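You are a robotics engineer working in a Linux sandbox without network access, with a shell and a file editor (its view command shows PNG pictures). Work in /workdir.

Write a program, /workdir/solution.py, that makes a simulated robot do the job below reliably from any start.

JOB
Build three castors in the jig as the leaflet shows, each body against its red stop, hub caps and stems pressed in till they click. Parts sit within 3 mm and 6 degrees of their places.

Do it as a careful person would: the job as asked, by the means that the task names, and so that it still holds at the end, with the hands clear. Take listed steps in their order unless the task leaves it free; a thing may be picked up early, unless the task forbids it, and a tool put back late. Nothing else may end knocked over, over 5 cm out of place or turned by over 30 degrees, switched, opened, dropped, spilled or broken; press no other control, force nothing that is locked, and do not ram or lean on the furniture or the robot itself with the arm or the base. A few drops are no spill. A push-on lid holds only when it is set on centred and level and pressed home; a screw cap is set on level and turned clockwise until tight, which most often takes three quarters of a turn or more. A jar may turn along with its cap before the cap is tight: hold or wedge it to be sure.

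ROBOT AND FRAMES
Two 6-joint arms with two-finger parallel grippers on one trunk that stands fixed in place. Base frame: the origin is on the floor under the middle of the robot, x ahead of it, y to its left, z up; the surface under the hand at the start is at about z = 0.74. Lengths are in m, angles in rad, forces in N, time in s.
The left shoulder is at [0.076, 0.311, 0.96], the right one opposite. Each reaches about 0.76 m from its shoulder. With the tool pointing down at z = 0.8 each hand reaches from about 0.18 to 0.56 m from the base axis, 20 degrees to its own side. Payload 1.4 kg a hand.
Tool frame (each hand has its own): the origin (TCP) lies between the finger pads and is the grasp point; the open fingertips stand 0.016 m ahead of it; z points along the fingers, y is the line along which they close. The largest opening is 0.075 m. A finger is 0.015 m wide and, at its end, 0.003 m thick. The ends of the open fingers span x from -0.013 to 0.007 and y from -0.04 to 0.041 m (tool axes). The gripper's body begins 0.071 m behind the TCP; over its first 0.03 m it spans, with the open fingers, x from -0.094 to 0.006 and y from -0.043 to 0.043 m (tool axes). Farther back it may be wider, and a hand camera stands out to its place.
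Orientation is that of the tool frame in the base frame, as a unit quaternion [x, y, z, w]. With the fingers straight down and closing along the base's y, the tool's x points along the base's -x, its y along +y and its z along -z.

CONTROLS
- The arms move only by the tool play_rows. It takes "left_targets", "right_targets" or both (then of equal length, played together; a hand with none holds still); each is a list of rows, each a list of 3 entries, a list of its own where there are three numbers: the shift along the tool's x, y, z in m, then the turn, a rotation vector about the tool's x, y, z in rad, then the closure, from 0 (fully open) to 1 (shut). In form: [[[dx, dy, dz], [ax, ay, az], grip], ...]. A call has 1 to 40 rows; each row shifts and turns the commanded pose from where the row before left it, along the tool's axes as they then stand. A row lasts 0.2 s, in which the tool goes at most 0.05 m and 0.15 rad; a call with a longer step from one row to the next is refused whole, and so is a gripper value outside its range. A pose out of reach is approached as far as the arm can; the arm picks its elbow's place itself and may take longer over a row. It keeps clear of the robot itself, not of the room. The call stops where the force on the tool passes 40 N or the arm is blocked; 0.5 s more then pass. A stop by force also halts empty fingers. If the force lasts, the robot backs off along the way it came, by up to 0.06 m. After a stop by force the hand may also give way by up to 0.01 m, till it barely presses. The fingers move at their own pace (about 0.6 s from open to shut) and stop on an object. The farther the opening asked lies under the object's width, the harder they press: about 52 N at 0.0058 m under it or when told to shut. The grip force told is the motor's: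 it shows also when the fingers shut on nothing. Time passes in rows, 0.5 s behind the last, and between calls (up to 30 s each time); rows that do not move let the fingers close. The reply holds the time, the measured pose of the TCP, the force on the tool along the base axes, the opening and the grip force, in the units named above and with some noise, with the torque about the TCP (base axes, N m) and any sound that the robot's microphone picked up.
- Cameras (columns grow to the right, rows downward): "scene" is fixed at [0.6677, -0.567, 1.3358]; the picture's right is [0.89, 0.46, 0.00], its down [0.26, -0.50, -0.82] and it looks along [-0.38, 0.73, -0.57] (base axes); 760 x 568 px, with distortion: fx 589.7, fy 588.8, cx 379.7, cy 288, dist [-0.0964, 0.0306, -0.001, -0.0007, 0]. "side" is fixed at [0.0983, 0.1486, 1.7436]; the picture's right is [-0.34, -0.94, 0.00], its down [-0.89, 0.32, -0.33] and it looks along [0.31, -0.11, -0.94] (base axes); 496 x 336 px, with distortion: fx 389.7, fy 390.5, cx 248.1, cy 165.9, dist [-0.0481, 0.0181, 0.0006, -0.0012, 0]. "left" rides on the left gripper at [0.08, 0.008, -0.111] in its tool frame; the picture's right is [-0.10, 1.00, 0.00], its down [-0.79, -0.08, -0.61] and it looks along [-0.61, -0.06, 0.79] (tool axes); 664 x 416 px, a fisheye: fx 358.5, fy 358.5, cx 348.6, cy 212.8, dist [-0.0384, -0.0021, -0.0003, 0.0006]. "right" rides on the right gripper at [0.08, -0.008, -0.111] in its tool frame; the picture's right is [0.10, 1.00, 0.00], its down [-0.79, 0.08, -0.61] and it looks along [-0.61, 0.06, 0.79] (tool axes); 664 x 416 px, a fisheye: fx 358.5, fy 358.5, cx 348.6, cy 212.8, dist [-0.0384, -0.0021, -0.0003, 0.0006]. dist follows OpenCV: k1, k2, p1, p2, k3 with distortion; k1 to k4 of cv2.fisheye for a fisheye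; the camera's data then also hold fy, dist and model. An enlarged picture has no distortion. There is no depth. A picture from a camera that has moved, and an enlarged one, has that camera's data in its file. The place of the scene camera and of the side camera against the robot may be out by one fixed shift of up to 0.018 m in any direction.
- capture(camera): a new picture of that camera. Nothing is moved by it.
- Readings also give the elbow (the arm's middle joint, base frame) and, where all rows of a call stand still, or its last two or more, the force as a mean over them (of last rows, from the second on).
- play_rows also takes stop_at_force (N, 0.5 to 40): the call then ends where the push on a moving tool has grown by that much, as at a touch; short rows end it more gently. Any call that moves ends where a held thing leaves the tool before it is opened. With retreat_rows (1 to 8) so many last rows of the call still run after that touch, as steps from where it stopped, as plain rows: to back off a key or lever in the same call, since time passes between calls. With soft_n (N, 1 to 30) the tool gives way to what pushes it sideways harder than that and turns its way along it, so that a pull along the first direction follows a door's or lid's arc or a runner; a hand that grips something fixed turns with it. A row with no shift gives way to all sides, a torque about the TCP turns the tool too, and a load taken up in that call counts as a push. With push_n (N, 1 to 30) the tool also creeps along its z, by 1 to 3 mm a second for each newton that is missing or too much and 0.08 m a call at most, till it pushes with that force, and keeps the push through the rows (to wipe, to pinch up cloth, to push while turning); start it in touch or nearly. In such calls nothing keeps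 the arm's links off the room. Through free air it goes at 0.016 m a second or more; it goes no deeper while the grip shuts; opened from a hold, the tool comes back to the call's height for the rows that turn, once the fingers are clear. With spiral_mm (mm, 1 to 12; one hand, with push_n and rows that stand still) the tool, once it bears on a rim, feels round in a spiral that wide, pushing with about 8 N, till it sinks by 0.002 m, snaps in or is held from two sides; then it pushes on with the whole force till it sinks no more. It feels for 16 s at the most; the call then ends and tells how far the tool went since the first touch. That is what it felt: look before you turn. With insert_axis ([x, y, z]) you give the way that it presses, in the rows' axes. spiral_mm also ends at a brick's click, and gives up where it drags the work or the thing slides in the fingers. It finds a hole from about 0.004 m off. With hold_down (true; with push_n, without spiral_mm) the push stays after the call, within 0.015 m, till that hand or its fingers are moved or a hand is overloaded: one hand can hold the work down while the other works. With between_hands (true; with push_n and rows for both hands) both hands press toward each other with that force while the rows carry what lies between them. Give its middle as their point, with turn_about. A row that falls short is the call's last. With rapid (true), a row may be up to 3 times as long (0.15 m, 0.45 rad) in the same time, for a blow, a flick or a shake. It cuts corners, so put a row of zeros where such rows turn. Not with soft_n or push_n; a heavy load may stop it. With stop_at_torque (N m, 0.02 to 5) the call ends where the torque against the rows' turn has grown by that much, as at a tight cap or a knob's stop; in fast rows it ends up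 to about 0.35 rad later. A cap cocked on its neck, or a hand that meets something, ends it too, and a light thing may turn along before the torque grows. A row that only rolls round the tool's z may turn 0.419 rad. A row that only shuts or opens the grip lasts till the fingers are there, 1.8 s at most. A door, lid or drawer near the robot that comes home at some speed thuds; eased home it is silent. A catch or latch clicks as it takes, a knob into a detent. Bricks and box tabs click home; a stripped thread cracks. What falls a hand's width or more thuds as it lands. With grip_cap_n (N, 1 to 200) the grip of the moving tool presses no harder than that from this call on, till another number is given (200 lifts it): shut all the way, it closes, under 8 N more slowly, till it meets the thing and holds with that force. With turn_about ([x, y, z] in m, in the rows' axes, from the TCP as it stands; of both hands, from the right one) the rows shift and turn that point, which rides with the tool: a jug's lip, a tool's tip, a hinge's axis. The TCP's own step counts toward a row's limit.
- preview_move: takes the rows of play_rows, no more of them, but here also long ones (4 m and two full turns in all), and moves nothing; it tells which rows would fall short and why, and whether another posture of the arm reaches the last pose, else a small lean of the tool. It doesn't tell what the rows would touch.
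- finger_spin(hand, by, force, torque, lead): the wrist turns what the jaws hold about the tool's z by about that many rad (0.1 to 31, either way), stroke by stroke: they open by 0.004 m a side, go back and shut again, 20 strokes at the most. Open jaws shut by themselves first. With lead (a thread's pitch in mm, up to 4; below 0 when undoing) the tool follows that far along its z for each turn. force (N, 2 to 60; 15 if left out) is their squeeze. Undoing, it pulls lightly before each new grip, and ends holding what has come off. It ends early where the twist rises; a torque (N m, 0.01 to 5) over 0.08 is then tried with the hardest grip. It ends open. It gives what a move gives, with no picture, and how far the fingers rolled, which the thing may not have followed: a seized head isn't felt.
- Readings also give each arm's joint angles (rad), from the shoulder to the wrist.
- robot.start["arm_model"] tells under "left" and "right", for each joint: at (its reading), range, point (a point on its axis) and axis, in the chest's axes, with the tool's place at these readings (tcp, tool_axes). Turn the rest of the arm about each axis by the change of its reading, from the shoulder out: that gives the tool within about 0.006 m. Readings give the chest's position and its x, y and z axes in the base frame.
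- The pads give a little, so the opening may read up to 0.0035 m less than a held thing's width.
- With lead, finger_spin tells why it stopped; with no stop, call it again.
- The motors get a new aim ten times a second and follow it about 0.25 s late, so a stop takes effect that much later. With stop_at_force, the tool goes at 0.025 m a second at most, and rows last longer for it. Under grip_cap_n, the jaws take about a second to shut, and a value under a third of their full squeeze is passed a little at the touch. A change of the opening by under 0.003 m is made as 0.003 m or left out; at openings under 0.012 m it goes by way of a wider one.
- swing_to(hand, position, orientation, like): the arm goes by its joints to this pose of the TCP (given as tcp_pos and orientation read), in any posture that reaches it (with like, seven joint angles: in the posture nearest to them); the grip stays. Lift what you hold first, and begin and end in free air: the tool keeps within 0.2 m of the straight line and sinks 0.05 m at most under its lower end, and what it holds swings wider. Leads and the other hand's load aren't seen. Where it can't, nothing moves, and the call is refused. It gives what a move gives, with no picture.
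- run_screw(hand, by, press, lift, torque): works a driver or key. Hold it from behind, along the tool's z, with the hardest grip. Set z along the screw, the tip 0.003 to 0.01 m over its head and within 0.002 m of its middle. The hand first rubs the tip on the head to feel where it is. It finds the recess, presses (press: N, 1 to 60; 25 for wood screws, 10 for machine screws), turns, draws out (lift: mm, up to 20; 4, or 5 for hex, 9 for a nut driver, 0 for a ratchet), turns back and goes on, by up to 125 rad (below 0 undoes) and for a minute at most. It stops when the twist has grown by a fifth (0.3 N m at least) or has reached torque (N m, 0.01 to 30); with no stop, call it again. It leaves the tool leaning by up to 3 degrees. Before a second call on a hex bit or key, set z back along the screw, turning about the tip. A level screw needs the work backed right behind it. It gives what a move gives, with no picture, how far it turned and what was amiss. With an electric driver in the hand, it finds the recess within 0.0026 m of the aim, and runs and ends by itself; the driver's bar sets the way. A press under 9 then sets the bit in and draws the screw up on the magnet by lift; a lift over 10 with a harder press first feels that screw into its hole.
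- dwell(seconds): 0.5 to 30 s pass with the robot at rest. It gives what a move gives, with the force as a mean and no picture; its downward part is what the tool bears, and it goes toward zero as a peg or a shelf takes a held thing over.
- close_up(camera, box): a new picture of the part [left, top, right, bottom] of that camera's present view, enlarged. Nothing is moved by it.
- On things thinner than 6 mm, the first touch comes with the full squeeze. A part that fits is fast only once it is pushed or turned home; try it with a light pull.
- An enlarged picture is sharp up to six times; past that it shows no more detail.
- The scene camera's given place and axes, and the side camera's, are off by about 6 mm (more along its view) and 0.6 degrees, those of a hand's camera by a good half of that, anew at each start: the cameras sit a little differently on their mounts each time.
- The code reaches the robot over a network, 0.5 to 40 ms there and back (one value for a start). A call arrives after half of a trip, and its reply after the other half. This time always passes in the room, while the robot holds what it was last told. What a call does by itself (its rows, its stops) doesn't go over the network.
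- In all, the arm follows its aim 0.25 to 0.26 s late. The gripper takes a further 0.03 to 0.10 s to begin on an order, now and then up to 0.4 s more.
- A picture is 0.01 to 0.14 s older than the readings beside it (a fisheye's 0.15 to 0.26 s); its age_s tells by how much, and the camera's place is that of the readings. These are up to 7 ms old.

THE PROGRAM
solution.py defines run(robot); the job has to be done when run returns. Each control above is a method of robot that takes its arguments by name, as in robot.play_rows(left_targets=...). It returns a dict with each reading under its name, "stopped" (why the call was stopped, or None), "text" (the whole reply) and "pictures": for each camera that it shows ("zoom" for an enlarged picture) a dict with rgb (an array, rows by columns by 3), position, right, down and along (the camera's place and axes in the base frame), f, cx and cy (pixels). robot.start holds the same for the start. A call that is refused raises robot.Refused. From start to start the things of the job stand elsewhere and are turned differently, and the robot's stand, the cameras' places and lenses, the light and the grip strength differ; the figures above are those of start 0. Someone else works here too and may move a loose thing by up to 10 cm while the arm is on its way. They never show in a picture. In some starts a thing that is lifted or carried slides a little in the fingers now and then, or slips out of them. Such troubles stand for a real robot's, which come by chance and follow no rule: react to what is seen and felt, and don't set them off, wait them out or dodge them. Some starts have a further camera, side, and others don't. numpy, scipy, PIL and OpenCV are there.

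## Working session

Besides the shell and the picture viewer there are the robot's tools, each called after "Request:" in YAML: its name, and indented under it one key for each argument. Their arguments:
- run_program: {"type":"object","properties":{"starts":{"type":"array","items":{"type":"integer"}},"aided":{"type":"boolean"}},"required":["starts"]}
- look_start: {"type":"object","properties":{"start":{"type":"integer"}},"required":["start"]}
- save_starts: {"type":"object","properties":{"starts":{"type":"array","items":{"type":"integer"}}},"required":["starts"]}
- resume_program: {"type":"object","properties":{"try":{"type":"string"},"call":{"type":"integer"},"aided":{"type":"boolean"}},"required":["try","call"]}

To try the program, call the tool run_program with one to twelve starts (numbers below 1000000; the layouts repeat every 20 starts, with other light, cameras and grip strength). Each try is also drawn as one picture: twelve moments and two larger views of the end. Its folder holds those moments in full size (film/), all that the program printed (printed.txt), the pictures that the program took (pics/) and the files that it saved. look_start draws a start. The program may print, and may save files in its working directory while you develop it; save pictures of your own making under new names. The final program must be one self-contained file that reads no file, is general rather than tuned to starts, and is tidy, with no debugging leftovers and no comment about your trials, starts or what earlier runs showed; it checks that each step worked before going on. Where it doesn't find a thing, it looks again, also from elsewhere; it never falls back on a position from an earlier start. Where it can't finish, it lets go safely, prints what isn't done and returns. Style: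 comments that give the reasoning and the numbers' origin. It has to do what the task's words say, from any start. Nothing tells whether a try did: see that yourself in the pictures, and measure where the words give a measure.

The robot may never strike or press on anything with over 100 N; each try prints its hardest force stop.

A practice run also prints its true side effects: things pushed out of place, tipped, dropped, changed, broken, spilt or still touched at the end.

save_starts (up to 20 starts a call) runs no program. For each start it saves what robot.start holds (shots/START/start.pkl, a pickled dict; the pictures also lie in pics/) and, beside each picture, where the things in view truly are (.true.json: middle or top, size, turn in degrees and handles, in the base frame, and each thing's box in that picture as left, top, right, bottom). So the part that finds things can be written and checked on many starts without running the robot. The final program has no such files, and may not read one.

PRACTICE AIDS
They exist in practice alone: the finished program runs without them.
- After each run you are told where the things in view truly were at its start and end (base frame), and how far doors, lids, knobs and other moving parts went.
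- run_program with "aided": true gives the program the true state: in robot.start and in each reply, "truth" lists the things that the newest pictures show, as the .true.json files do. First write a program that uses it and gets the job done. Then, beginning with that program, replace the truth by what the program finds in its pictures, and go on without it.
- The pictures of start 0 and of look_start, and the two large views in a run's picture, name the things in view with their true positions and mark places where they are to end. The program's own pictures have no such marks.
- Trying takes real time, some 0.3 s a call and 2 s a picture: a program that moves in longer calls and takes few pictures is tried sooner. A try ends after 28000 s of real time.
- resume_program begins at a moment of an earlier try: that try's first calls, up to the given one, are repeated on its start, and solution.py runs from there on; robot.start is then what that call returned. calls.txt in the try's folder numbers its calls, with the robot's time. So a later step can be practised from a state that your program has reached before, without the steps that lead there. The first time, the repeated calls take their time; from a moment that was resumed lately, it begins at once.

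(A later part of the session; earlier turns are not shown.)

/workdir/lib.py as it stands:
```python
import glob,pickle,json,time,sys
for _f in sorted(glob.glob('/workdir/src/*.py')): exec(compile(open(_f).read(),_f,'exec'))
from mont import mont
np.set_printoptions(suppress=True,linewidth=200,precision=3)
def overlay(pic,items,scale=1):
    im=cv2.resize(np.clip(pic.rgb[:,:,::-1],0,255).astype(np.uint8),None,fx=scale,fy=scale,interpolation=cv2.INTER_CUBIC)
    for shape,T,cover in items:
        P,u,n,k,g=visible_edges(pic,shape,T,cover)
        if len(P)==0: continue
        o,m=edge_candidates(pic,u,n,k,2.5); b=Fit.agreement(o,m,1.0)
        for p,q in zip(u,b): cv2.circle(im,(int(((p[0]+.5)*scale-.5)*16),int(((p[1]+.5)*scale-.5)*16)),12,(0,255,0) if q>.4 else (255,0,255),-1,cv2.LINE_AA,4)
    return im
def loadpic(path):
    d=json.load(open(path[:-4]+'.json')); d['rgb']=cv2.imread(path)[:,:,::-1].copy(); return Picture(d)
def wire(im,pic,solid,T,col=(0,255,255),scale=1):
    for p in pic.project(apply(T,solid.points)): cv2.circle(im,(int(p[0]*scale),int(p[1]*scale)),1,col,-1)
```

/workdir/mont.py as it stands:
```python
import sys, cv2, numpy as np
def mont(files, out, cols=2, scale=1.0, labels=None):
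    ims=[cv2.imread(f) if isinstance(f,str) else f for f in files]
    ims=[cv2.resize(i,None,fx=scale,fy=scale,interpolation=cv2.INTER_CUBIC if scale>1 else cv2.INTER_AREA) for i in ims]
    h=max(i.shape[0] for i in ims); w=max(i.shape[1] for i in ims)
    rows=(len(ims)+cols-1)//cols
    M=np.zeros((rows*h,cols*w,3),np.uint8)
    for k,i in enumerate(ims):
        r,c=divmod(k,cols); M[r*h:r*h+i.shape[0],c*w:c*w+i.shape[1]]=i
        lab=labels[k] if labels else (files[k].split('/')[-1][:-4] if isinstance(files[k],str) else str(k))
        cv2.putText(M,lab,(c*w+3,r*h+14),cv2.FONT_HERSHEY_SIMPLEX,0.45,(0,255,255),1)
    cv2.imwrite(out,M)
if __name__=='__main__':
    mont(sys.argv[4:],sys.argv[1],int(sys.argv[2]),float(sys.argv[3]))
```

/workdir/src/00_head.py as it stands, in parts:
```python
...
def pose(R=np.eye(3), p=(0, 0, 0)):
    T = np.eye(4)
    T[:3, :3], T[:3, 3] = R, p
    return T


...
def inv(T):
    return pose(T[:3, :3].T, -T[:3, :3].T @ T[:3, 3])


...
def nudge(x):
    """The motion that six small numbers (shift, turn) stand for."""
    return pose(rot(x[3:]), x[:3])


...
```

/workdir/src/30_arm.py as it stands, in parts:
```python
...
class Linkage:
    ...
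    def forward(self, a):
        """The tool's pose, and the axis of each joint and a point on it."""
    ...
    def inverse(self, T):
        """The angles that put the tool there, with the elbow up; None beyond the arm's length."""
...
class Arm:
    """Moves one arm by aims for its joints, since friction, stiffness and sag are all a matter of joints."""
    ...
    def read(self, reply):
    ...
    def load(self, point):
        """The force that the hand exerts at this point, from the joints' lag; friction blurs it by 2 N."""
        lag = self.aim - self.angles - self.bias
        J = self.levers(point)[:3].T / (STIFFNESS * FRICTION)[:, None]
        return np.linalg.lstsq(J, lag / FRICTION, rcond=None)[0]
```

```bash
cd /workdir && wc -l src/* && cat > jl.py <<'E'
exec(open('lib.py').read())
d=pickle.load(open(sys.argv[1]+'/rec.pkl','rb')); lo,hi=int(sys.argv[2]),int(sys.argv[3])
class R: pass
r=R(); r.start=d['start']; A={s:Arm(r,s) for s in('left','right')}; cmd={s:A[s].linkage.forward(A[s].angles)[0] for s in A}
np.set_printoptions(precision=1,formatter={'float':lambda x:'%6.1f'%x})
for i,(name,kw,q) in enumerate(d['rec'],1):
    if name=='swing_to':
        s=kw['hand']; cmd[s]=inv(A[s].chest)@pose(Rotation.from_quat(kw['orientation']).as_matrix(),kw['position']); A[s].read(q)
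    if name=='play_rows':
        s='left' if 'left_targets' in kw else 'right'; a=A[s]; before=a.angles; aim0=a.linkage.inverse(cmd[s]); path=[]
        for row in kw[s+'_targets']: cmd[s]=cmd[s]@nudge(np.r_[row[0],row[1]]); path.append(a.linkage.inverse(cmd[s]))
        a.read(q)
        if lo<=i<=hi: print(i,s[0],'%2d'%len(path),'daim',(path[-1]-aim0)*1e3,'dq',(a.angles-before)*1e3,'lag',(path[-1]-a.angles)*1e3)
E
python3 jl.py runs/009_start0 28 58
```

```text
  102 src/00_head.py
  254 src/10_shapes.py
  182 src/20_vision.py
   49 src/25_search.py
  279 src/30_arm.py
  226 src/40_bench.py
  292 src/50_handling.py
  171 src/60_job.py
 1555 total
28 l 14 daim [   7.4  116.0   75.8 -181.9  -24.9   13.9] dq [   1.7   93.0   71.0 -177.6  -11.7    9.9] lag [   2.3   12.9    4.3   -6.3   -6.2    2.6]
30 l  8 daim [  -0.0    4.4    0.0   -3.0    9.3    0.0] dq [  -1.3    6.6    3.5   -2.2   11.9    4.0] lag [   3.6   10.6    0.8   -7.1   -8.8   -1.4]
32 l  8 daim [  -0.0   -5.2    0.0   -4.3    1.3   -0.0] dq [   1.4   -2.9    1.4   -9.7   -0.8    2.0] lag [   2.3    8.3   -0.6   -1.7   -6.6   -3.3]
34 l  3 daim [   0.0    0.0    0.0    0.0    0.0    0.0] dq [   0.8    0.3    0.3   -1.9   -3.7   -0.1] lag [   1.5    8.0   -0.9    0.2   -3.0   -3.3]
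35 l  3 daim [   0.0    0.0    0.0    0.0    0.0    0.0] dq [  -0.2    0.3   -0.3    0.0   -2.1    0.0] lag [   1.6    7.7   -0.6    0.2   -0.9   -3.3]
36 l  9 daim [   0.6  -71.4  -50.2   97.4   -0.3   -1.0] dq [   0.0  -46.5  -40.3   90.5    0.0   -0.0] lag [   2.2  -17.3  -10.5    7.1   -1.2   -4.3]
37 l 20 daim [ 518.1  185.9 -306.0  154.2  -25.7 -106.7] dq [ 519.5  156.2 -318.9  169.5  -22.3 -109.9] lag [   0.8   12.4    2.4   -8.2   -4.7   -1.0]
40 l 13 daim [   3.0   38.6   37.1  -78.5   -1.7   -2.2] dq [   1.7   41.9   38.0  -81.9   -2.1    0.0] lag [   2.2    9.1    1.5   -4.7   -4.3   -3.3]
42 l  8 daim [  -0.0   -0.0    0.0   -7.7   -2.5   -0.0] dq [   0.9    2.3   10.8  -18.3   -2.4   -1.9] lag [   1.3    6.8   -9.3    5.9   -4.3   -1.4]
44 l 12 daim [   0.4  -11.3   17.0  -10.0   11.0   15.4] dq [  -0.3  -16.3    5.9   -1.8    5.6   13.8] lag [   2.1   11.9    1.8   -2.3    1.0    0.2]
46 l  8 daim [  -0.0   -0.0    0.0   -5.8    4.4    0.0] dq [   0.9    2.9    6.4   -5.2    1.6    2.1] lag [   1.1    9.0   -4.6   -2.8    3.9   -1.9]
48 l  8 daim [  -0.0   -0.0    0.0   -7.2   -0.8    0.0] dq [   0.1    0.9   -0.6   -8.0   -3.0   -2.0] lag [   1.0    8.1   -4.0   -2.0    6.0    0.1]
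50 l  8 daim [  -0.0    0.0   -0.0    1.7    1.2    0.0] dq [   0.3    0.7    3.6   -4.8    3.1    2.0] lag [   0.7    7.4   -7.5    4.5    4.1   -1.9]
52 l 15 daim [  -8.3   13.1  -20.7   32.0    1.1  -13.9] dq [  -5.7   11.0  -27.4   38.1    3.8  -13.9] lag [  -2.0    9.5   -0.8   -1.6    1.4   -1.9]
54 l  8 daim [   0.0    0.0   -0.0   -7.0   -3.2   -0.0] dq [   0.2    0.5    4.9  -12.2   -9.0   -0.0] lag [  -2.1    9.0   -5.8    3.7    7.1   -1.9]
56 l 12 daim [   2.2    0.7   -2.0   11.0    1.7    1.3] dq [   2.1    1.5   -8.7   14.5    0.5   -0.1] lag [  -2.0    8.1    1.0    0.2    8.4   -0.4]
58 l  8 daim [   0.0    0.0   -0.0   -4.8    4.1    0.0] dq [  -1.5    2.8    3.3   -0.6    4.8   -1.9] lag [  -0.6    5.3   -2.3   -4.0    7.7    1.5]
```

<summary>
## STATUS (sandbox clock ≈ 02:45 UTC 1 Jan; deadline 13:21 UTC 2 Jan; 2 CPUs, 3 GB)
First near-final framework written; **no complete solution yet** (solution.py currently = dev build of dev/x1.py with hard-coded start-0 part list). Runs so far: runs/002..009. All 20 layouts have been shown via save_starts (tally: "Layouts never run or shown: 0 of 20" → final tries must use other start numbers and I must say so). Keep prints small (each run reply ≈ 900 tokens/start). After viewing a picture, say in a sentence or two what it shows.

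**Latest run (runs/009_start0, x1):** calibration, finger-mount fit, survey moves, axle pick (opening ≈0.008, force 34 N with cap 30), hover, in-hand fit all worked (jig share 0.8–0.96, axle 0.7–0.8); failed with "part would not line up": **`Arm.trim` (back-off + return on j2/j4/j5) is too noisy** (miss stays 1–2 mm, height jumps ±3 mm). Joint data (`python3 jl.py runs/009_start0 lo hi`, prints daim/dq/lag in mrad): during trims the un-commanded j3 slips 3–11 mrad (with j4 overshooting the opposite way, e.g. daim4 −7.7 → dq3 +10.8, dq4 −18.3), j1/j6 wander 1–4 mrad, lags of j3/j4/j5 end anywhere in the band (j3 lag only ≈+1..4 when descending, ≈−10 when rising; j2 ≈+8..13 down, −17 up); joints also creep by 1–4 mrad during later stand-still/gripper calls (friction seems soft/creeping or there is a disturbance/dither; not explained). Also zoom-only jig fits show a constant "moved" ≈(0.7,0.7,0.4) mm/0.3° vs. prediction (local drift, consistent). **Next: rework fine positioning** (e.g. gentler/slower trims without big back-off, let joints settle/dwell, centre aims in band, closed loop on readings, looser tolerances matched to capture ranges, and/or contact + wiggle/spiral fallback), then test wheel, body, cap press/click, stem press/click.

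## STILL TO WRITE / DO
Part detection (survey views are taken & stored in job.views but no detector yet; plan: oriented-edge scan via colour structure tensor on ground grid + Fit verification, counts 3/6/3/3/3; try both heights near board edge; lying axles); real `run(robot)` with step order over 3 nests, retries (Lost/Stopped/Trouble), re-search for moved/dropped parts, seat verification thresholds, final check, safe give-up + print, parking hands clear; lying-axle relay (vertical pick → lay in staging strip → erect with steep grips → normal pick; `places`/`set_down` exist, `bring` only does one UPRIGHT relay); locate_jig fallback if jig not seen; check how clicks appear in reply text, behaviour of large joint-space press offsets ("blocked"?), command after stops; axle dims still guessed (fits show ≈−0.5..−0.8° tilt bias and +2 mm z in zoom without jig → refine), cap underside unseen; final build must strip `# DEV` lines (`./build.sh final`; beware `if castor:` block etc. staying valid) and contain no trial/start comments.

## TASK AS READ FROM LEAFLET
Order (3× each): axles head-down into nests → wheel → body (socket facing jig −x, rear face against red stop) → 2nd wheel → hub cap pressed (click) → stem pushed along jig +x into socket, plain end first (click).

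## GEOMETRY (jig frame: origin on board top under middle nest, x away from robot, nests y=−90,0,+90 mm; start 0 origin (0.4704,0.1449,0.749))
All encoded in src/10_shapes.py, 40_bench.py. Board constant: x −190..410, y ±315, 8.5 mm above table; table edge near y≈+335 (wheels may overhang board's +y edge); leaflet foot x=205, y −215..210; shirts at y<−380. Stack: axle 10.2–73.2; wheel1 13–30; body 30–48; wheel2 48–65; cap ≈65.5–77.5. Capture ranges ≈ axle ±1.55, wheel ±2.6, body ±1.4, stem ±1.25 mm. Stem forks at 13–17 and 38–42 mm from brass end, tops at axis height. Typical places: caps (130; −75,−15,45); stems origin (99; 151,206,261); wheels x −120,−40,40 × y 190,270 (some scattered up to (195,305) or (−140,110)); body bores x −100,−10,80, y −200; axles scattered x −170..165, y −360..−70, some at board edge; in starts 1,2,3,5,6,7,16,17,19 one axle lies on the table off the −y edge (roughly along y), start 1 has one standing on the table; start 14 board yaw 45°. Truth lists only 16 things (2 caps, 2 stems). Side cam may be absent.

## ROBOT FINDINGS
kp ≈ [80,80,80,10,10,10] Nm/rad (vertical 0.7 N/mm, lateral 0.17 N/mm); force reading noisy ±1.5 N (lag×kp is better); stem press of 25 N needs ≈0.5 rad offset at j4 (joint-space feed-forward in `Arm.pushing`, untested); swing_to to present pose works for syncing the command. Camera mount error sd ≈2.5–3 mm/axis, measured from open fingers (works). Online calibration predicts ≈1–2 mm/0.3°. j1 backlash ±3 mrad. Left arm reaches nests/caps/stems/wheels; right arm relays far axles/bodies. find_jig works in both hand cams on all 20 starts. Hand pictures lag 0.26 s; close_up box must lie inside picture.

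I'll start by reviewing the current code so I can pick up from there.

```bash
cd /workdir && ls . src dev runs && cat build.sh && cat src/00_head.py src/10_shapes.py
```

```text
.:
__pycache__
build.sh
c1.py
c2.py
c3.py
dev
f1.py
f2.py
f3.py
f4.py
f5.py
f6.py
f7.py
f8.py
g1.py
g2.py
g3.py
geo.py
jl.py
k1.py
lib.py
mont.py
pics
runs
shots
solution.py
src
start0
t1.py
tmp
tr.py

dev:
base.py
cam.py
e1.py
e2.py
e3.py
e4.py
e5.py
e6.py
hooks.py
x1.py

runs:
002_start0
003_start0
004_start0
005_start0
006_start0
006_start14
006_start5
007_start0
008_start0
009_start0

src:
00_head.py
10_shapes.py
20_vision.py
25_search.py
30_arm.py
40_bench.py
50_handling.py
60_job.py
#!/bin/sh
# build.sh [experiment]  |  build.sh final
if [ "$1" = final ]; then cat src/*.py | grep -v '# DEV$' > solution.py
else cat src/*.py dev/hooks.py dev/$1.py > solution.py; fi
python3 -m py_compile solution.py
"""Builds three castors in the jig, in the order of the leaflet."""
import itertools

import cv2
import numpy as np
from scipy.spatial import ConvexHull
from scipy.spatial.transform import Rotation

MM = 0.001
DEG = np.pi / 180
EX, EY, EZ = np.eye(3)


# ---------------------------------------------------------------- rigid motions

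def pose(R=np.eye(3), p=(0, 0, 0)):
    T = np.eye(4)
    T[:3, :3], T[:3, 3] = R, p
    return T


def shift(x, y, z):
    return pose(p=(x, y, z))


def moved(T, d):
    """T carried along by d, which is given in the frame that T is given in."""
    return pose(T[:3, :3], T[:3, 3] + d)


def inv(T):
    return pose(T[:3, :3].T, -T[:3, :3].T @ T[:3, 3])


def skew(v):
    return np.array([[0, -v[2], v[1]], [v[2], 0, -v[0]], [-v[1], v[0], 0]])


def rot(v):
    return cv2.Rodrigues(np.array(v, float))[0]


def rotvec(R):
    return Rotation.from_matrix(R).as_rotvec()


def nudge(x):
    """The motion that six small numbers (shift, turn) stand for."""
    return pose(rot(x[3:]), x[:3])


def gap(A, B):
    """The six numbers with B = A @ nudge(...)."""
    D = inv(A) @ B
    return np.r_[D[:3, 3], rotvec(D[:3, :3])]


def adjoint(T):
    """Carries a nudge from T's own frame into the frame that T is given in."""
    R = T[:3, :3]
    return np.block([[R, skew(T[:3, 3]) @ R], [np.zeros((3, 3)), R]])


def apply(T, P):
    return np.asarray(P, float) @ T[:3, :3].T + T[:3, 3]


def unit(v):
    return v / (np.linalg.norm(v, axis=-1, keepdims=True) + 1e-12)


def norm(v):
    return float(np.linalg.norm(v))


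def wrap(a):
    return (a + np.pi) % (2 * np.pi) - np.pi


def heading(v):
    return float(np.arctan2(v[1], v[0]))


def nearest_rotation(M):
    U, _, V = np.linalg.svd(M)
    return U @ V


def swing(a, b):
    """The shortest turn that takes direction a to direction b."""
    c = np.cross(a, b)
    return rot(unit(c) * np.arctan2(norm(c), np.dot(a, b)))


def flat(x, y, z, yaw=0.0):
    return pose(rot(EZ * yaw), (x, y, z))


def spread(shift_sd, turn_sd):
    """Root of a pose's covariance, from standard deviations along and about its axes."""
    return np.diag(np.r_[np.broadcast_to(shift_sd, 3), np.broadcast_to(turn_sd, 3)])


# ---------------------------------------------------------------- shapes
# All sizes were measured in enlarged pictures of the hand's camera, scaled by the 50 mm wheel.

# What an edge is known by: weights on the step of log R, G, B from outside to inside, and the step
# that counts in full. Ratios of colours hardly change with shadow, exposure or colour cast.
ANY, BLUE, RED, DARK, GREY, BRASS, LIGHT = range(7)
EDGE_WEIGHTS = np.array([[0, 0, 0], [-1, 0, 1], [1, -1, 0], [-1 / 3] * 3, [-1, 0, 1], [1, 0, -1], [1 / 3] * 3])
EDGE_STEP = np.array([0.20, 0.35, 0.40, 0.30, 0.25, 0.35, 0.25])


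class Solid:
    """A convex piece. It hides what is behind it, and the hands keep clear of it."""

    def __init__(self, corners, pitch=4 * MM):
        hull = ConvexHull(corners)
        self.planes = np.unique(np.round(hull.equations, 6), axis=0)
        self.corners = hull.points[hull.vertices]
        self.middle = (self.corners.min(0) + self.corners.max(0)) / 2
        self.radius = np.linalg.norm(self.corners - self.middle, axis=1).max()
        points = [self.corners]
        for i, others in enumerate(hull.neighbors):
            for k, j in enumerate(others):
                if j > i and hull.equations[i, :3] @ hull.equations[j, :3] < 0.999:
                    a, b = hull.points[np.delete(hull.simplices[i], k)]
                    points.append(np.linspace(a, b, int(norm(b - a) / pitch) + 2)[1:-1])
        self.points = np.vstack(points)

    def distance(self, P):
        return (P @ self.planes[:, :3].T + self.planes[:, 3]).max(-1)

    def blocks(self, eye, P, margin):
        a = self.planes[:, :3] @ eye + self.planes[:, 3] - margin
        b = P @ self.planes[:, :3].T + self.planes[:, 3] - margin
        t = a / np.where(np.abs(a - b) < 1e-12, 1e-12, a - b)
        enter = np.where((a > 0) & (b <= 0), t, 0).max(1)
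        leave = np.where((a <= 0) & (b > 0), t, 1).min(1)
        return (enter < leave) & ~((a > 0) & (b > 0)).any(1)


def drum(r, z0, z1, x=0.0, y=0.0):
    a = np.arange(16) * np.pi / 8
    return Solid(MM * np.array([(x + r * np.cos(t), y + r * np.sin(t), z) for t in a for z in (z0, z1)]))


def block(x0, x1, y0, y1, z0, z1, pitch=4 * MM):
    return Solid(MM * np.array(list(itertools.product((x0, x1), (y0, y1), (z0, z1))), float), pitch)


class Shape:
    """A thing as the cameras see it: sampled edges, each between two faces, and its solids.

    An edge is an outline where just one of its faces is turned to the eye and a crease where both
    are. Each use is given as (kind of edge, coarsest picture that shows it in mm a pixel) or None.
    """

    def __init__(self, name, solids):
        self.name, self.solids = name, solids
        self.samples, self.limbs = np.zeros((0, 17)), []

    def add(self, P, along, face_a, face_b, outline, crease, group):
        uses = np.r_[outline or (0, 0), crease or (0, 0), group]
        columns = [np.broadcast_to(v, (len(P), 3)) for v in (P * MM, along, face_a, face_b)]
        self.samples = np.vstack([self.samples, np.hstack(columns + [np.tile(uses, (len(P), 1))])])

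    def line(self, a, b, face_a, face_b, outline=None, crease=None, n=10, group=0):
        a, b = np.array(a, float), np.array(b, float)
        self.add(np.linspace(a, b, n + 2)[1:-1], unit(b - a), face_a, face_b, outline, crease, group)

    def circle(self, r, z, face_a, face_b, outline=None, crease=None, n=48, at=(0, 0), arc=(0, 360),
               frame=np.eye(4), group=0):
        """Faces are given as the (radial, axial) parts of their normals."""
        a = np.radians(arc[0] + (np.arange(n) + 0.5) / n * (arc[1] - arc[0]))
        out = np.c_[np.cos(a), np.sin(a), 0 * a]
        R = frame[:3, :3]
        faces = [unit(out * f[0] + EZ * f[1]) @ R.T for f in (face_a, face_b)]
        self.add(apply(frame, out * r + [*at, z]), np.cross(EZ, out) @ R.T, *faces, outline, crease, group)

    def limb(self, r, z0, z1, kind, n=10, group=0):
        """The two sides of a cylinder about z, which wander with the eye."""
        self.limbs.append((r * MM, np.linspace(z0, z1, n) * MM, kind, group))

    def edges(self, eye, mm_per_pixel):
        """Points, tangents, outward directions, kinds and groups of the edges that face the eye."""
        S = self.samples
        P, along, A, B = S[:, :3], S[:, 3:6], S[:, 6:9], S[:, 9:12]
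        view = unit(eye - P)
        fa, fb = (A * view).sum(1), (B * view).sum(1)
        outline = (fa * fb <= 0) & (S[:, 13] >= mm_per_pixel)
        # A crease beside a face seen edge-on runs into the next edge, so it needs some width.
        crease = (np.minimum(fa, fb) > 0.12) & (S[:, 15] >= mm_per_pixel)
        keep = outline | crease
        rows = [np.c_[P, along, np.where(outline[:, None], A + B, A - B),
                      np.where(outline, S[:, 12], S[:, 14]), S[:, 16]][keep]]
        for r, z, kind, group in self.limbs:
            if np.hypot(*eye[:2]) > 1.5 * r:
                for side in (-1, 1):
                    a = heading(eye) + side * np.arccos(r / np.hypot(*eye[:2]))
                    out = np.array([np.cos(a), np.sin(a), 0])
                    rows.append(np.c_[out * r + np.outer(z, EZ), np.tile(np.r_[EZ, out, kind, group], (len(z), 1))])
        E = np.vstack(rows)
        for solid in self.solids:
            E = E[~solid.blocks(eye, E[:, :3], -0.7 * MM)]
        return E[:, :3], E[:, 3:6], E[:, 6:9], E[:, 9].astype(int), E[:, 10].astype(int)


UP, DOWN, OUT, IN, UP_OUT, DOWN_OUT, UP_IN = (0, 1), (0, -1), (1, 0), (-1, 0), (1, 1), (1, -1), (-1, 1)
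ALWAYS = 9.0
PITCH = 90 * MM            # between nests, along the jig's y
PLATE = 10.2 * MM          # the jig's frame lies on the board, under the middle nest
BOARD = 8.5 * MM           # the board's top over the table's
NEST_FLOOR = PLATE + 2.8 * MM
AXLE_LENGTH, WHEEL_HEIGHT, BODY_HEIGHT, CAP_HEIGHT, STEM_LENGTH = 63 * MM, 17 * MM, 18 * MM, 12 * MM, 46 * MM
STEM_PIN = 20 * MM         # the plain end, up to the collar, goes into the body
SOCKET = np.array([-40, -23, 9]) * MM


def jig_shape():
    top = PLATE / MM
    solids = [block(-50, 50, -144, 135, 0, top, 10 * MM)]
    for y in (-90, 0, 90):
        solids.append(block(2.5, 14.5, y - 39, y - 27, top, top + 35.5))
    s = Shape('jig', solids)
    s.rings = [drum(30, top, top + 9.2, y=y) for y in (-90, 0, 90)]
    for k, y in enumerate((-90, 0, 90)):
        ring = dict(at=(0, y), group=k)
        s.circle(29.94, top, OUT, DOWN, (BLUE, ALWAYS), **ring)
        s.circle(29.94, top + 9.2, UP, OUT, (BLUE, ALWAYS), (ANY, 0.25), **ring)
        s.circle(25.55, top + 8.3, UP_IN, IN, None, (ANY, 0.25), **ring)
        s.circle(10.7, top, IN, DOWN, (BLUE, ALWAYS), n=24, **ring)
        # The stop's edges are rounded, which draws its outline in by 0.3 mm.
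        corners = [(2.7, y - 38.8), (14.2, y - 38.8), (14.2, y - 27.3), (2.7, y - 27.3)]
        normals = [-EY, EX, EY, -EX]
        for i, (a, b) in enumerate(zip(corners, corners[1:] + corners[:1])):
            s.line((*a, top + 35.3), (*b, top + 35.3), EZ, normals[i], (RED, ALWAYS), n=6, group=k)
            s.line((*a, top + 11), (*a, top + 35), normals[i], normals[i - 1], (RED, ALWAYS), n=10, group=k)
    return s


def wheel_shape():
    s = Shape('wheel', [drum(25, 1.8, 15.2), drum(23.2, 0, 17)])
    s.circle(20.95, 17, UP, IN, (LIGHT, ALWAYS), (LIGHT, ALWAYS), n=72)
    s.circle(23.2, 17, UP, UP_OUT, (ANY, ALWAYS), None)
    s.circle(25, 15.2, UP_OUT, OUT, (ANY, ALWAYS), (ANY, 0.3))
    s.circle(25, 1.8, OUT, DOWN_OUT, (ANY, ALWAYS))
    s.circle(23.2, 0, DOWN_OUT, DOWN, (ANY, 0.3))
    s.circle(9, 17.1, UP, OUT, (ANY, 0.3), None, n=24)
    s.circle(4.35, 15.9, UP_IN, IN, (LIGHT, 0.3), (LIGHT, 0.3), n=20)
    s.limb(25, 3, 14, ANY, 6)
    return s


def body_shape():
    """Origin in the bore on the underside; the socket looks along -x."""
    a, b = np.array([-26.1, -12.2]), np.array([2.0, -22.3])
    arc = [heading(p) % (2 * np.pi) + side * np.arccos(20 / norm(p)) for p, side in ((b, 1), (a, -1))]
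    arc[0] -= 2 * np.pi
    tb, ta = [20 * np.array([np.cos(t), np.sin(t)]) for t in arc]
    rim = [20 * np.array([np.cos(t), np.sin(t)]) for t in np.linspace(*arc, 11)] + [a, b]
    s = Shape('body', [Solid(MM * np.array([(*p, z) for p in rim for z in (0, 18)])), block(-40, 2, -34, -12, 0, 18)])
    s.circle(19.95, 18, UP, OUT, (DARK, ALWAYS), (ANY, 0.3), n=48, arc=np.degrees(arc))
    s.circle(19.95, 0, OUT, DOWN, (DARK, ALWAYS), n=48, arc=np.degrees(arc))
    chain = [ta, a, (-40, -12.2), (-40, -34), (2, -34), b, tb]
    normals = [unit(np.array([q[1] - p[1], p[0] - q[0], 0])) for p, q in zip(chain, chain[1:])]
    for p, q, face in zip(chain, chain[1:], normals):
        n = int(norm(np.subtract(q, p)) / 1.8)
        s.line((*p, 18), (*q, 18), EZ, face, (DARK, ALWAYS), (ANY, 0.3), n)
        s.line((*p, 0), (*q, 0), face, -EZ, (DARK, ALWAYS), None, n)
    for i in (2, 3, 4):
        corner = np.array(chain[i]) - 0.3 * (normals[i] + normals[i - 1])[:2]
        s.line((*corner, 0), (*corner, 18), normals[i], normals[i - 1], (DARK, ALWAYS), n=8)
    s.circle(4.45, 18, UP, IN, (LIGHT, 0.7), (LIGHT, 0.3), n=24)
    s.circle(5.25, 0, UP, IN, (ANY, 0.3), (ANY, 0.3), n=32, frame=pose(rot(-EY * np.pi / 2), SOCKET / MM), group=1)
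    return s


def axle_shape():
    """Origin under the head, z towards the tip."""
    s = Shape('axle', [drum(10, 0, 2.5), drum(4, 0, 63)])
    s.circle(10, 0.3, OUT, DOWN, (ANY, ALWAYS), (ANY, 0.3), n=32, group=1)
    s.circle(10, 2.3, UP, OUT, (ANY, ALWAYS), (ANY, 0.3), n=32, group=1)
    s.circle(4, 62, UP_OUT, OUT, (ANY, ALWAYS), (ANY, 0.3), n=16, group=2)
    s.circle(3, 63, UP, UP_OUT, (ANY, ALWAYS), (ANY, 0.3), n=16, group=2)
    s.limb(4, 5, 60, ANY, 24)
    return s


def cap_shape():
    s = Shape('cap', [drum(11, 0, 8.5), drum(10, 8, 12)])
    s.circle(10.95, 0.2, OUT, DOWN, (RED, ALWAYS))
    s.circle(10.95, 8.2, UP_OUT, OUT, (RED, 0.3), (ANY, 0.15))
    s.circle(9.85, 11.6, UP, OUT, (RED, ALWAYS), (ANY, 0.15))
    s.limb(11, 1, 7.5, RED, 6)
    return s


def stem_shape():
    """Origin at the end with the brass ring, z towards the plain end."""
    s = Shape('stem', [drum(5.5, 0.5, 24), drum(8, 23.6, 26), drum(5, 26, 45.5)])
    s.circle(4.5, 0, DOWN_OUT, DOWN, (ANY, ALWAYS), (ANY, 0.3), n=20)
    s.circle(5.52, 1, OUT, DOWN_OUT, (ANY, ALWAYS), (ANY, 0.3), n=20)
    s.circle(5.55, 5.05, (1, -0.01), (1, 0.01), None, (BRASS, ALWAYS), n=24, group=1)
    s.circle(5.55, 8.1, (1, 0.01), (1, -0.01), None, (BRASS, ALWAYS), n=24, group=1)
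    s.circle(8, 23.8, OUT, DOWN, (ANY, ALWAYS), (ANY, 0.3), n=32)
    s.circle(8, 25.9, UP, OUT, (ANY, ALWAYS), (ANY, 0.3), n=32)
    s.circle(5.02, 45, UP_OUT, OUT, (ANY, ALWAYS), None, n=20, group=2)
    s.circle(4, 46, UP, UP_OUT, (ANY, ALWAYS), None, n=20, group=2)
    s.limb(5.53, 2, 22, ANY, 12)
    s.limb(5.02, 28, 44, ANY, 10, group=2)
    return s


JIG, WHEEL, BODY, AXLE, CAP, STEM = jig_shape(), wheel_shape(), body_shape(), axle_shape(), cap_shape(), stem_shape()


# A finger's cross-sections in the tool frame: z, x of its back, y of its pad and of its outside (mm).
FINGER = [(16, -6, 0, 2.0), (-13, -32.5, 0.4, 7.5), (-41, -60, 1.8, 18.5), (-71, -94, 2.5, 25)]
FINGER_FRONT = 6
FINGER_TIP = 16 * MM
WIDEST = 75 * MM


def finger_solids(side):
    rings = [[(x, side * y, z) for x in (FINGER_FRONT, back) for y in (pad, outside)] for z, back, pad, outside in FINGER]
    return [Solid(MM * np.array(a + b, float), pitch) for a, b, pitch in zip(rings, rings[1:], (2 * MM, 4 * MM, 6 * MM))]


FINGERS = {side: finger_solids(side) for side in (-1, 1)}
# The slide, the wrist, the camera's boom and the camera (either hand's).
PALM = [block(-96, 8, -43, 43, -93, -71, 8 * MM), block(-125, -13, -33, 33, -250, -93, 15 * MM),
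        block(-15, 80, -14, 14, -130, -116, 8 * MM), block(70, 110, -22, 22, -142, -103, 8 * MM)]


def hand_solids(opening):
    """(solid, pose in the tool frame) for the whole hand."""
    return ([(s, shift(0, side * opening / 2, 0)) for side in (-1, 1) for s in FINGERS[side]]
            + [(s, np.eye(4)) for s in PALM])


def open_fingers_shape():
    """The outline of the wide open fingers, by which the camera's true place on the hand is found."""
    s = Shape('fingers', [])
    outline = [((5.7, 2.3, 14), (5.7, 6.9, -12), (1, 0, 0), (-0.5, 1, 0.2), 16),
               ((5.7, 8.3, -16), (5.7, 17.4, -38), (1, 0, 0), (-0.5, 1, 0.4), 12),
               ((5, 0.45, 15.8), (-5, 0.25, 15.8), (0, -1, 0), (0, 0, 1), 10),
               ((-7, 0, 14.5), (-28, 0.7, -8), (0, -1, 0), (-1, 0, 1), 20)]
    for side in (-1, 1):
        at, flip = EY * side * WIDEST / 2 / MM, np.array([1, side, 1])
        for a, b, face_a, face_b, n in outline:
            s.line(at + flip * a, at + flip * b, flip * face_a, flip * face_b, (DARK, ALWAYS), n=n, group=side)
    return s


OPEN_FINGERS = open_fingers_shape()
```

```bash
cd /workdir && cat src/20_vision.py src/25_search.py
```

```text
# ---------------------------------------------------------------- pictures

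class Picture:
    def __init__(self, data):
        self.rgb = np.asarray(data['rgb'], np.float32)
        self.height, self.width = self.rgb.shape[:2]
        self.read_pose = pose(nearest_rotation(np.column_stack([data[k] for k in ('right', 'down', 'along')])),
                              data['position'])
        self.f = np.array([data['f'], data.get('fy', data['f'])])
        self.centre = np.array([data['cx'], data['cy']])
        self.model, self.k = data.get('model'), data.get('dist')

    def project(self, P):
        """Pixels of points given in the camera's frame (right, down, along)."""
        x, y, z, k = P[..., 0], P[..., 1], P[..., 2], self.k
        if self.model == 'fisheye':
            r = np.hypot(x, y) + 1e-12
            t = np.minimum(np.arctan2(r, z), 1.6)
            s = t * (1 + t**2 * (k[0] + t**2 * (k[1] + t**2 * (k[2] + t**2 * k[3])))) / r
            x, y = x * s, y * s
        else:
            x, y = x / np.maximum(z, MM), y / np.maximum(z, MM)
            if self.model == 'radial':
                r2 = x * x + y * y
                s = 1 + r2 * (k[0] + r2 * (k[1] + r2 * k[4]))
                x, y = (x * s + 2 * k[2] * x * y + k[3] * (r2 + 2 * x * x),
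                        y * s + k[2] * (r2 + 2 * y * y) + 2 * k[3] * x * y)
        return np.stack([x, y], -1) * self.f + self.centre

    def rays(self, pixels):
        m = (np.asarray(pixels, float) - self.centre) / self.f
        guess = m.copy()
        for _ in range(10):
            if self.model == 'fisheye':
                t = np.linalg.norm(guess, axis=-1, keepdims=True)
                ray = np.concatenate([unit(guess) * np.sin(t), np.cos(t)], -1)
            else:
                ray = np.concatenate([guess, np.ones_like(guess[..., :1])], -1)
            guess += m - (self.project(ray) - self.centre) / self.f
        return unit(ray)

    def shows(self, P, border=4):
        u = self.project(P)
        inside = ((u >= border) & (u < [self.width - border, self.height - border])).all(-1)
        # The fisheye's image circle ends about 61 degrees off its axis.
        return inside & (unit(P)[..., 2] > np.cos(60 * DEG))

    def sample(self, pixels):
        grid = np.ascontiguousarray(pixels, np.float32)
        return cv2.remap(self.rgb, grid, None, cv2.INTER_LINEAR, borderMode=cv2.BORDER_REPLICATE)


def hidden(P, cover, margin=0.7 * MM):
    """Which points (camera frame) lie behind any of the (solid, pose in the camera frame) pairs."""
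    out = np.zeros(len(P), bool)
    rays, depth = unit(P), np.linalg.norm(P, axis=1)
    for solid, T in cover:
        c, reach = apply(T, solid.middle), solid.radius + margin
        along = rays @ c
        near = ~out & (c @ c - along**2 < reach**2) & (along - reach < depth) & (along + reach > 0)
        if near.any():
            back = inv(T)
            out[near] = solid.blocks(back[:3, 3], apply(back, P[near]), margin)
    return out


def visible_edges(picture, shape, T, cover):
    """The shape's edges in this picture: points, pixels, outward normals in the picture, kinds, groups."""
    eye = inv(T)[:3, 3]
    P, along, out, kind, group = shape.edges(eye, norm(eye) / picture.f[0] / MM)
    C = apply(T, P)
    keep = picture.shows(C)
    keep[keep] = ~hidden(C[keep], cover)
    P, C, along, out = P[keep], C[keep], along[keep] @ T[:3, :3].T, out[keep] @ T[:3, :3].T
    u = picture.project(C)
    tangent = unit(picture.project(C + 0.1 * MM * along) - u)
    normal = tangent[:, ::-1] * [-1, 1]
    normal *= np.where(((picture.project(C + 0.1 * MM * out) - u) * normal).sum(1) < 0, -1, 1)[:, None]
    return P, u, normal, kind[keep], group[keep]


def edge_candidates(picture, u, normal, kind, reach):
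    """For each sample the few best colour steps along its normal: their offsets and merits (0 to 1)."""
    s = np.arange(-np.ceil(reach) - 3, np.ceil(reach) + 3.1, 0.5)
    line = u[:, None] + s[:, None] * normal[:, None]
    tangent = (normal[:, ::-1] * [-1, 1])[:, None]
    colour = sum(picture.sample(line + k * tangent) for k in (-1.2, 0, 1.2)) / 3
    colour = cv2.GaussianBlur(colour, (9, 1), 1.2)
    # The place is taken from the plain slope, since that of the logarithm leans to the dark side.
    slope = np.linalg.norm(np.gradient(colour, axis=1), axis=2)
    log = np.log(colour + 10)
    step = np.roll(log, 4, 1) - np.roll(log, -4, 1)
    merit = np.where((kind == ANY)[:, None], np.abs(step).max(2), np.einsum('nkc,nc->nk', step, EDGE_WEIGHTS[kind]))
    before, after = np.roll(slope, 1, 1), np.roll(slope, -1, 1)
    peak = (slope >= before) & (slope > after) & (np.abs(s) <= reach)
    merit = np.where(peak, np.maximum(merit / EDGE_STEP[kind][:, None] - 0.2, 0), 0)
    offset = s + 0.25 * (before - after) / np.minimum(before - 2 * slope + after, -1e-6)
    best = np.argsort(-merit, axis=1)[:, :5]
    return np.take_along_axis(offset, best, 1), np.tanh(1.5 * np.take_along_axis(merit, best, 1))


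class Fit:
    """A shape's pose in the camera's frame, fitted to the edges in pictures taken from one place.

    T is the pose, cov its covariance (own frame), count the number of edge samples that should
    show and share the part of them that is borne out by the pictures.
    """

    def __init__(self, pictures, shape, guess, root, cover=()):
        self.pictures, self.shape, self.guess, self.root, self.cover = pictures, shape, guess, root, cover
        self.T, self.cov, self.count, self.share = guess, root @ root.T, 0, 0.0
        self.borne, self.groups = np.zeros(0), np.zeros(0, int)
        z = np.zeros(root.shape[1])
        doubt = np.eye(len(z))
        for stage in range(5):
            found = self.search(z, doubt, 2.5)
            if found is None:
                return
            J, offset, merit, blur = found
            starts = [(z, max(blur / 4, 1.0))]
            if blur > 2.5:
                # The pose is unsure by more than the edges lie apart: set out from the best of many tries.
                tries = np.random.default_rng(stage).normal(size=(300, len(z))) @ doubt.T * 1.2
                width = max(blur / 3, 1.5)
                few = slice(None, None, max(1, len(J) // 150))
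                agreed = self.agreement(offset[few] - (tries @ J[few].T)[..., None], merit[few], width).sum(1)
                starts += [(z + tries[i], width) for i in np.argsort(-agreed)[:5]]
            results = [self.settle(J, offset + (J @ z)[:, None], merit, z0, width, max(0.6, blur / 8))
                       for z0, width in starts]
            _, new, information = max(results, key=lambda r: r[0])
            step = np.abs(J @ (new - z)).max()
            z, doubt = new, doubt * min(0.4, 1.0 / blur if step < 4 else 0.4)
            if blur < 2.5 and step < 0.7:
                break
        found = self.search(z, doubt * 0, 2.5)
        if found is not None:
            self.T, self.cov = guess @ nudge(root @ z), root @ np.linalg.inv(information) @ root.T
            # The same without the guess, for what the pictures tell by themselves.
            self.own_cov = root @ np.linalg.inv(information - 0.999 * np.eye(len(z))) @ root.T
            self.borne = self.agreement(found[1], found[2], 1.0)
            self.count, self.share = len(self.borne), float(self.borne.mean())

    def share_of(self, group):
        return float(self.borne[self.groups == group].mean()) if (self.groups == group).any() else 0.0

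    @staticmethod
    def agreement(residual, merit, width):
        return (merit * np.exp(-0.5 * (residual / width)**2)).max(-1)

    def search(self, z, doubt, least):
        T = self.guess @ nudge(self.root @ z)
        parts, groups, blur = [], [], 0.0
        for picture in self.pictures:
            P, u, normal, kind, group = visible_edges(picture, self.shape, T, self.cover)
            if len(P) < 4:
                continue
            J = np.column_stack([((picture.project(apply(T @ nudge(e), P)) - u) * normal).sum(1)
                                 for e in np.eye(6) * 1e-5]) / 1e-5 @ self.root
            sd = np.percentile(np.linalg.norm(J @ doubt, axis=1), 80)
            parts.append((J, *edge_candidates(picture, u, normal, kind, min(least + 2.5 * sd, 45))))
            groups.append(group)
            blur = max(blur, min(sd, 18))
        if sum(map(len, groups)) < 12:
            return None
        self.groups = np.concatenate(groups)
        return (*[np.vstack(p) for p in zip(*parts)], blur)

    def settle(self, J, offset, merit, z, width, final):
        """Least squares in which each sample leans to its nearest good candidate, ever more narrowly."""
        # Neighbouring samples err alike, so all of them together count as 60 free ones at most.
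        worth = min(1.0, 60 / len(J))
        for w in np.r_[np.geomspace(max(width, final), final, 6), final, final]:
            residual = offset - (J @ z)[:, None]
            lean = merit * np.exp(-0.5 * (residual / (1.5 * w))**2)
            lean /= lean.sum(1, keepdims=True) + 0.15
            scale = worth / min(w, 1.5)**2
            information = scale * (J.T * lean.sum(1)) @ J + np.eye(len(z))
            z = z + np.linalg.solve(information, scale * J.T @ (lean * residual).sum(1) - z)
        score = worth * self.agreement(offset - (J @ z)[:, None], merit, 1.5 * final).sum() - 0.25 * z @ z
        return score, z, information


# ---------------------------------------------------------------- searching

TABLE_Z = 0.74    # in the base frame, as the task gives it; only the first search leans on it


def ground_grid(x0, x1, y0, y1, step, z):
    x, y = np.meshgrid(np.arange(x0, x1, step), np.arange(y0, y1, step))
    return np.stack([x, y, np.full_like(x, z)], -1)


def peaks(score, count, apart):
    """Index pairs of the highest spots of a map, at least so many cells apart."""
    score, out = score.copy(), []
    for _ in range(count):
        i, j = np.unravel_index(np.argmax(score), score.shape)
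        out.append((i, j))
        score[max(i - apart, 0):i + apart + 1, max(j - apart, 0):j + apart + 1] = -np.inf
    return out


def find_jig(picture, camera, cover=()):
    """The best Fit of the jig anywhere in a picture whose camera is roughly at this base frame pose."""
    step = 3 * MM
    grid = ground_grid(0.1, 0.9, -0.55, 0.65, step, TABLE_Z + BOARD + PLATE + 6 * MM)
    P = apply(inv(camera), grid)
    colour = np.log(picture.sample(picture.project(P)) + 10)
    blue = np.clip(colour[..., 2] - colour[..., 0], 0, 1) * picture.shows(P)
    r = np.hypot(*np.mgrid[-14:15, -14:15]) * step / MM

    def mean(low, high):
        band = ((r >= low) & (r < high)).astype(np.float32)
        return cv2.filter2D(blue.astype(np.float32), -1, band / band.sum())

    # A nest is a blue ring, round a bare middle, on a bare plate; a blue floor has neither.
    ring = cv2.dilate(np.clip(mean(13, 28) - 0.75 * mean(33, 42) - 0.25 * mean(0, 8), 0, None), np.ones((3, 3)))
    yaws = np.arange(-90, 90, 4) * DEG
    rows = []
    for yaw in yaws:
        d = np.array([-np.sin(yaw), np.cos(yaw)]) * PITCH / step
        rows.append(sum(np.sqrt(cv2.warpAffine(ring, np.c_[np.eye(2), k * d], ring.shape[::-1])) for k in (-1, 0, 1)))
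    rows = np.array(rows)
    fits = []
    for i, j in peaks(rows.max(0), 3, 12):
        for about in (0, np.pi):
            guess = inv(camera) @ flat(*grid[i, j, :2], TABLE_Z + BOARD, yaws[rows[:, i, j].argmax()] + about)
            depth = np.r_[unit(inv(guess)[:3, 3]) * 15 * MM, 0, 0, 0]
            fits.append(Fit([picture], JIG, guess, np.c_[spread(3 * MM, 2.5 * DEG), depth], cover))
    return max(fits, key=lambda f: f.share**2 * f.count)
```

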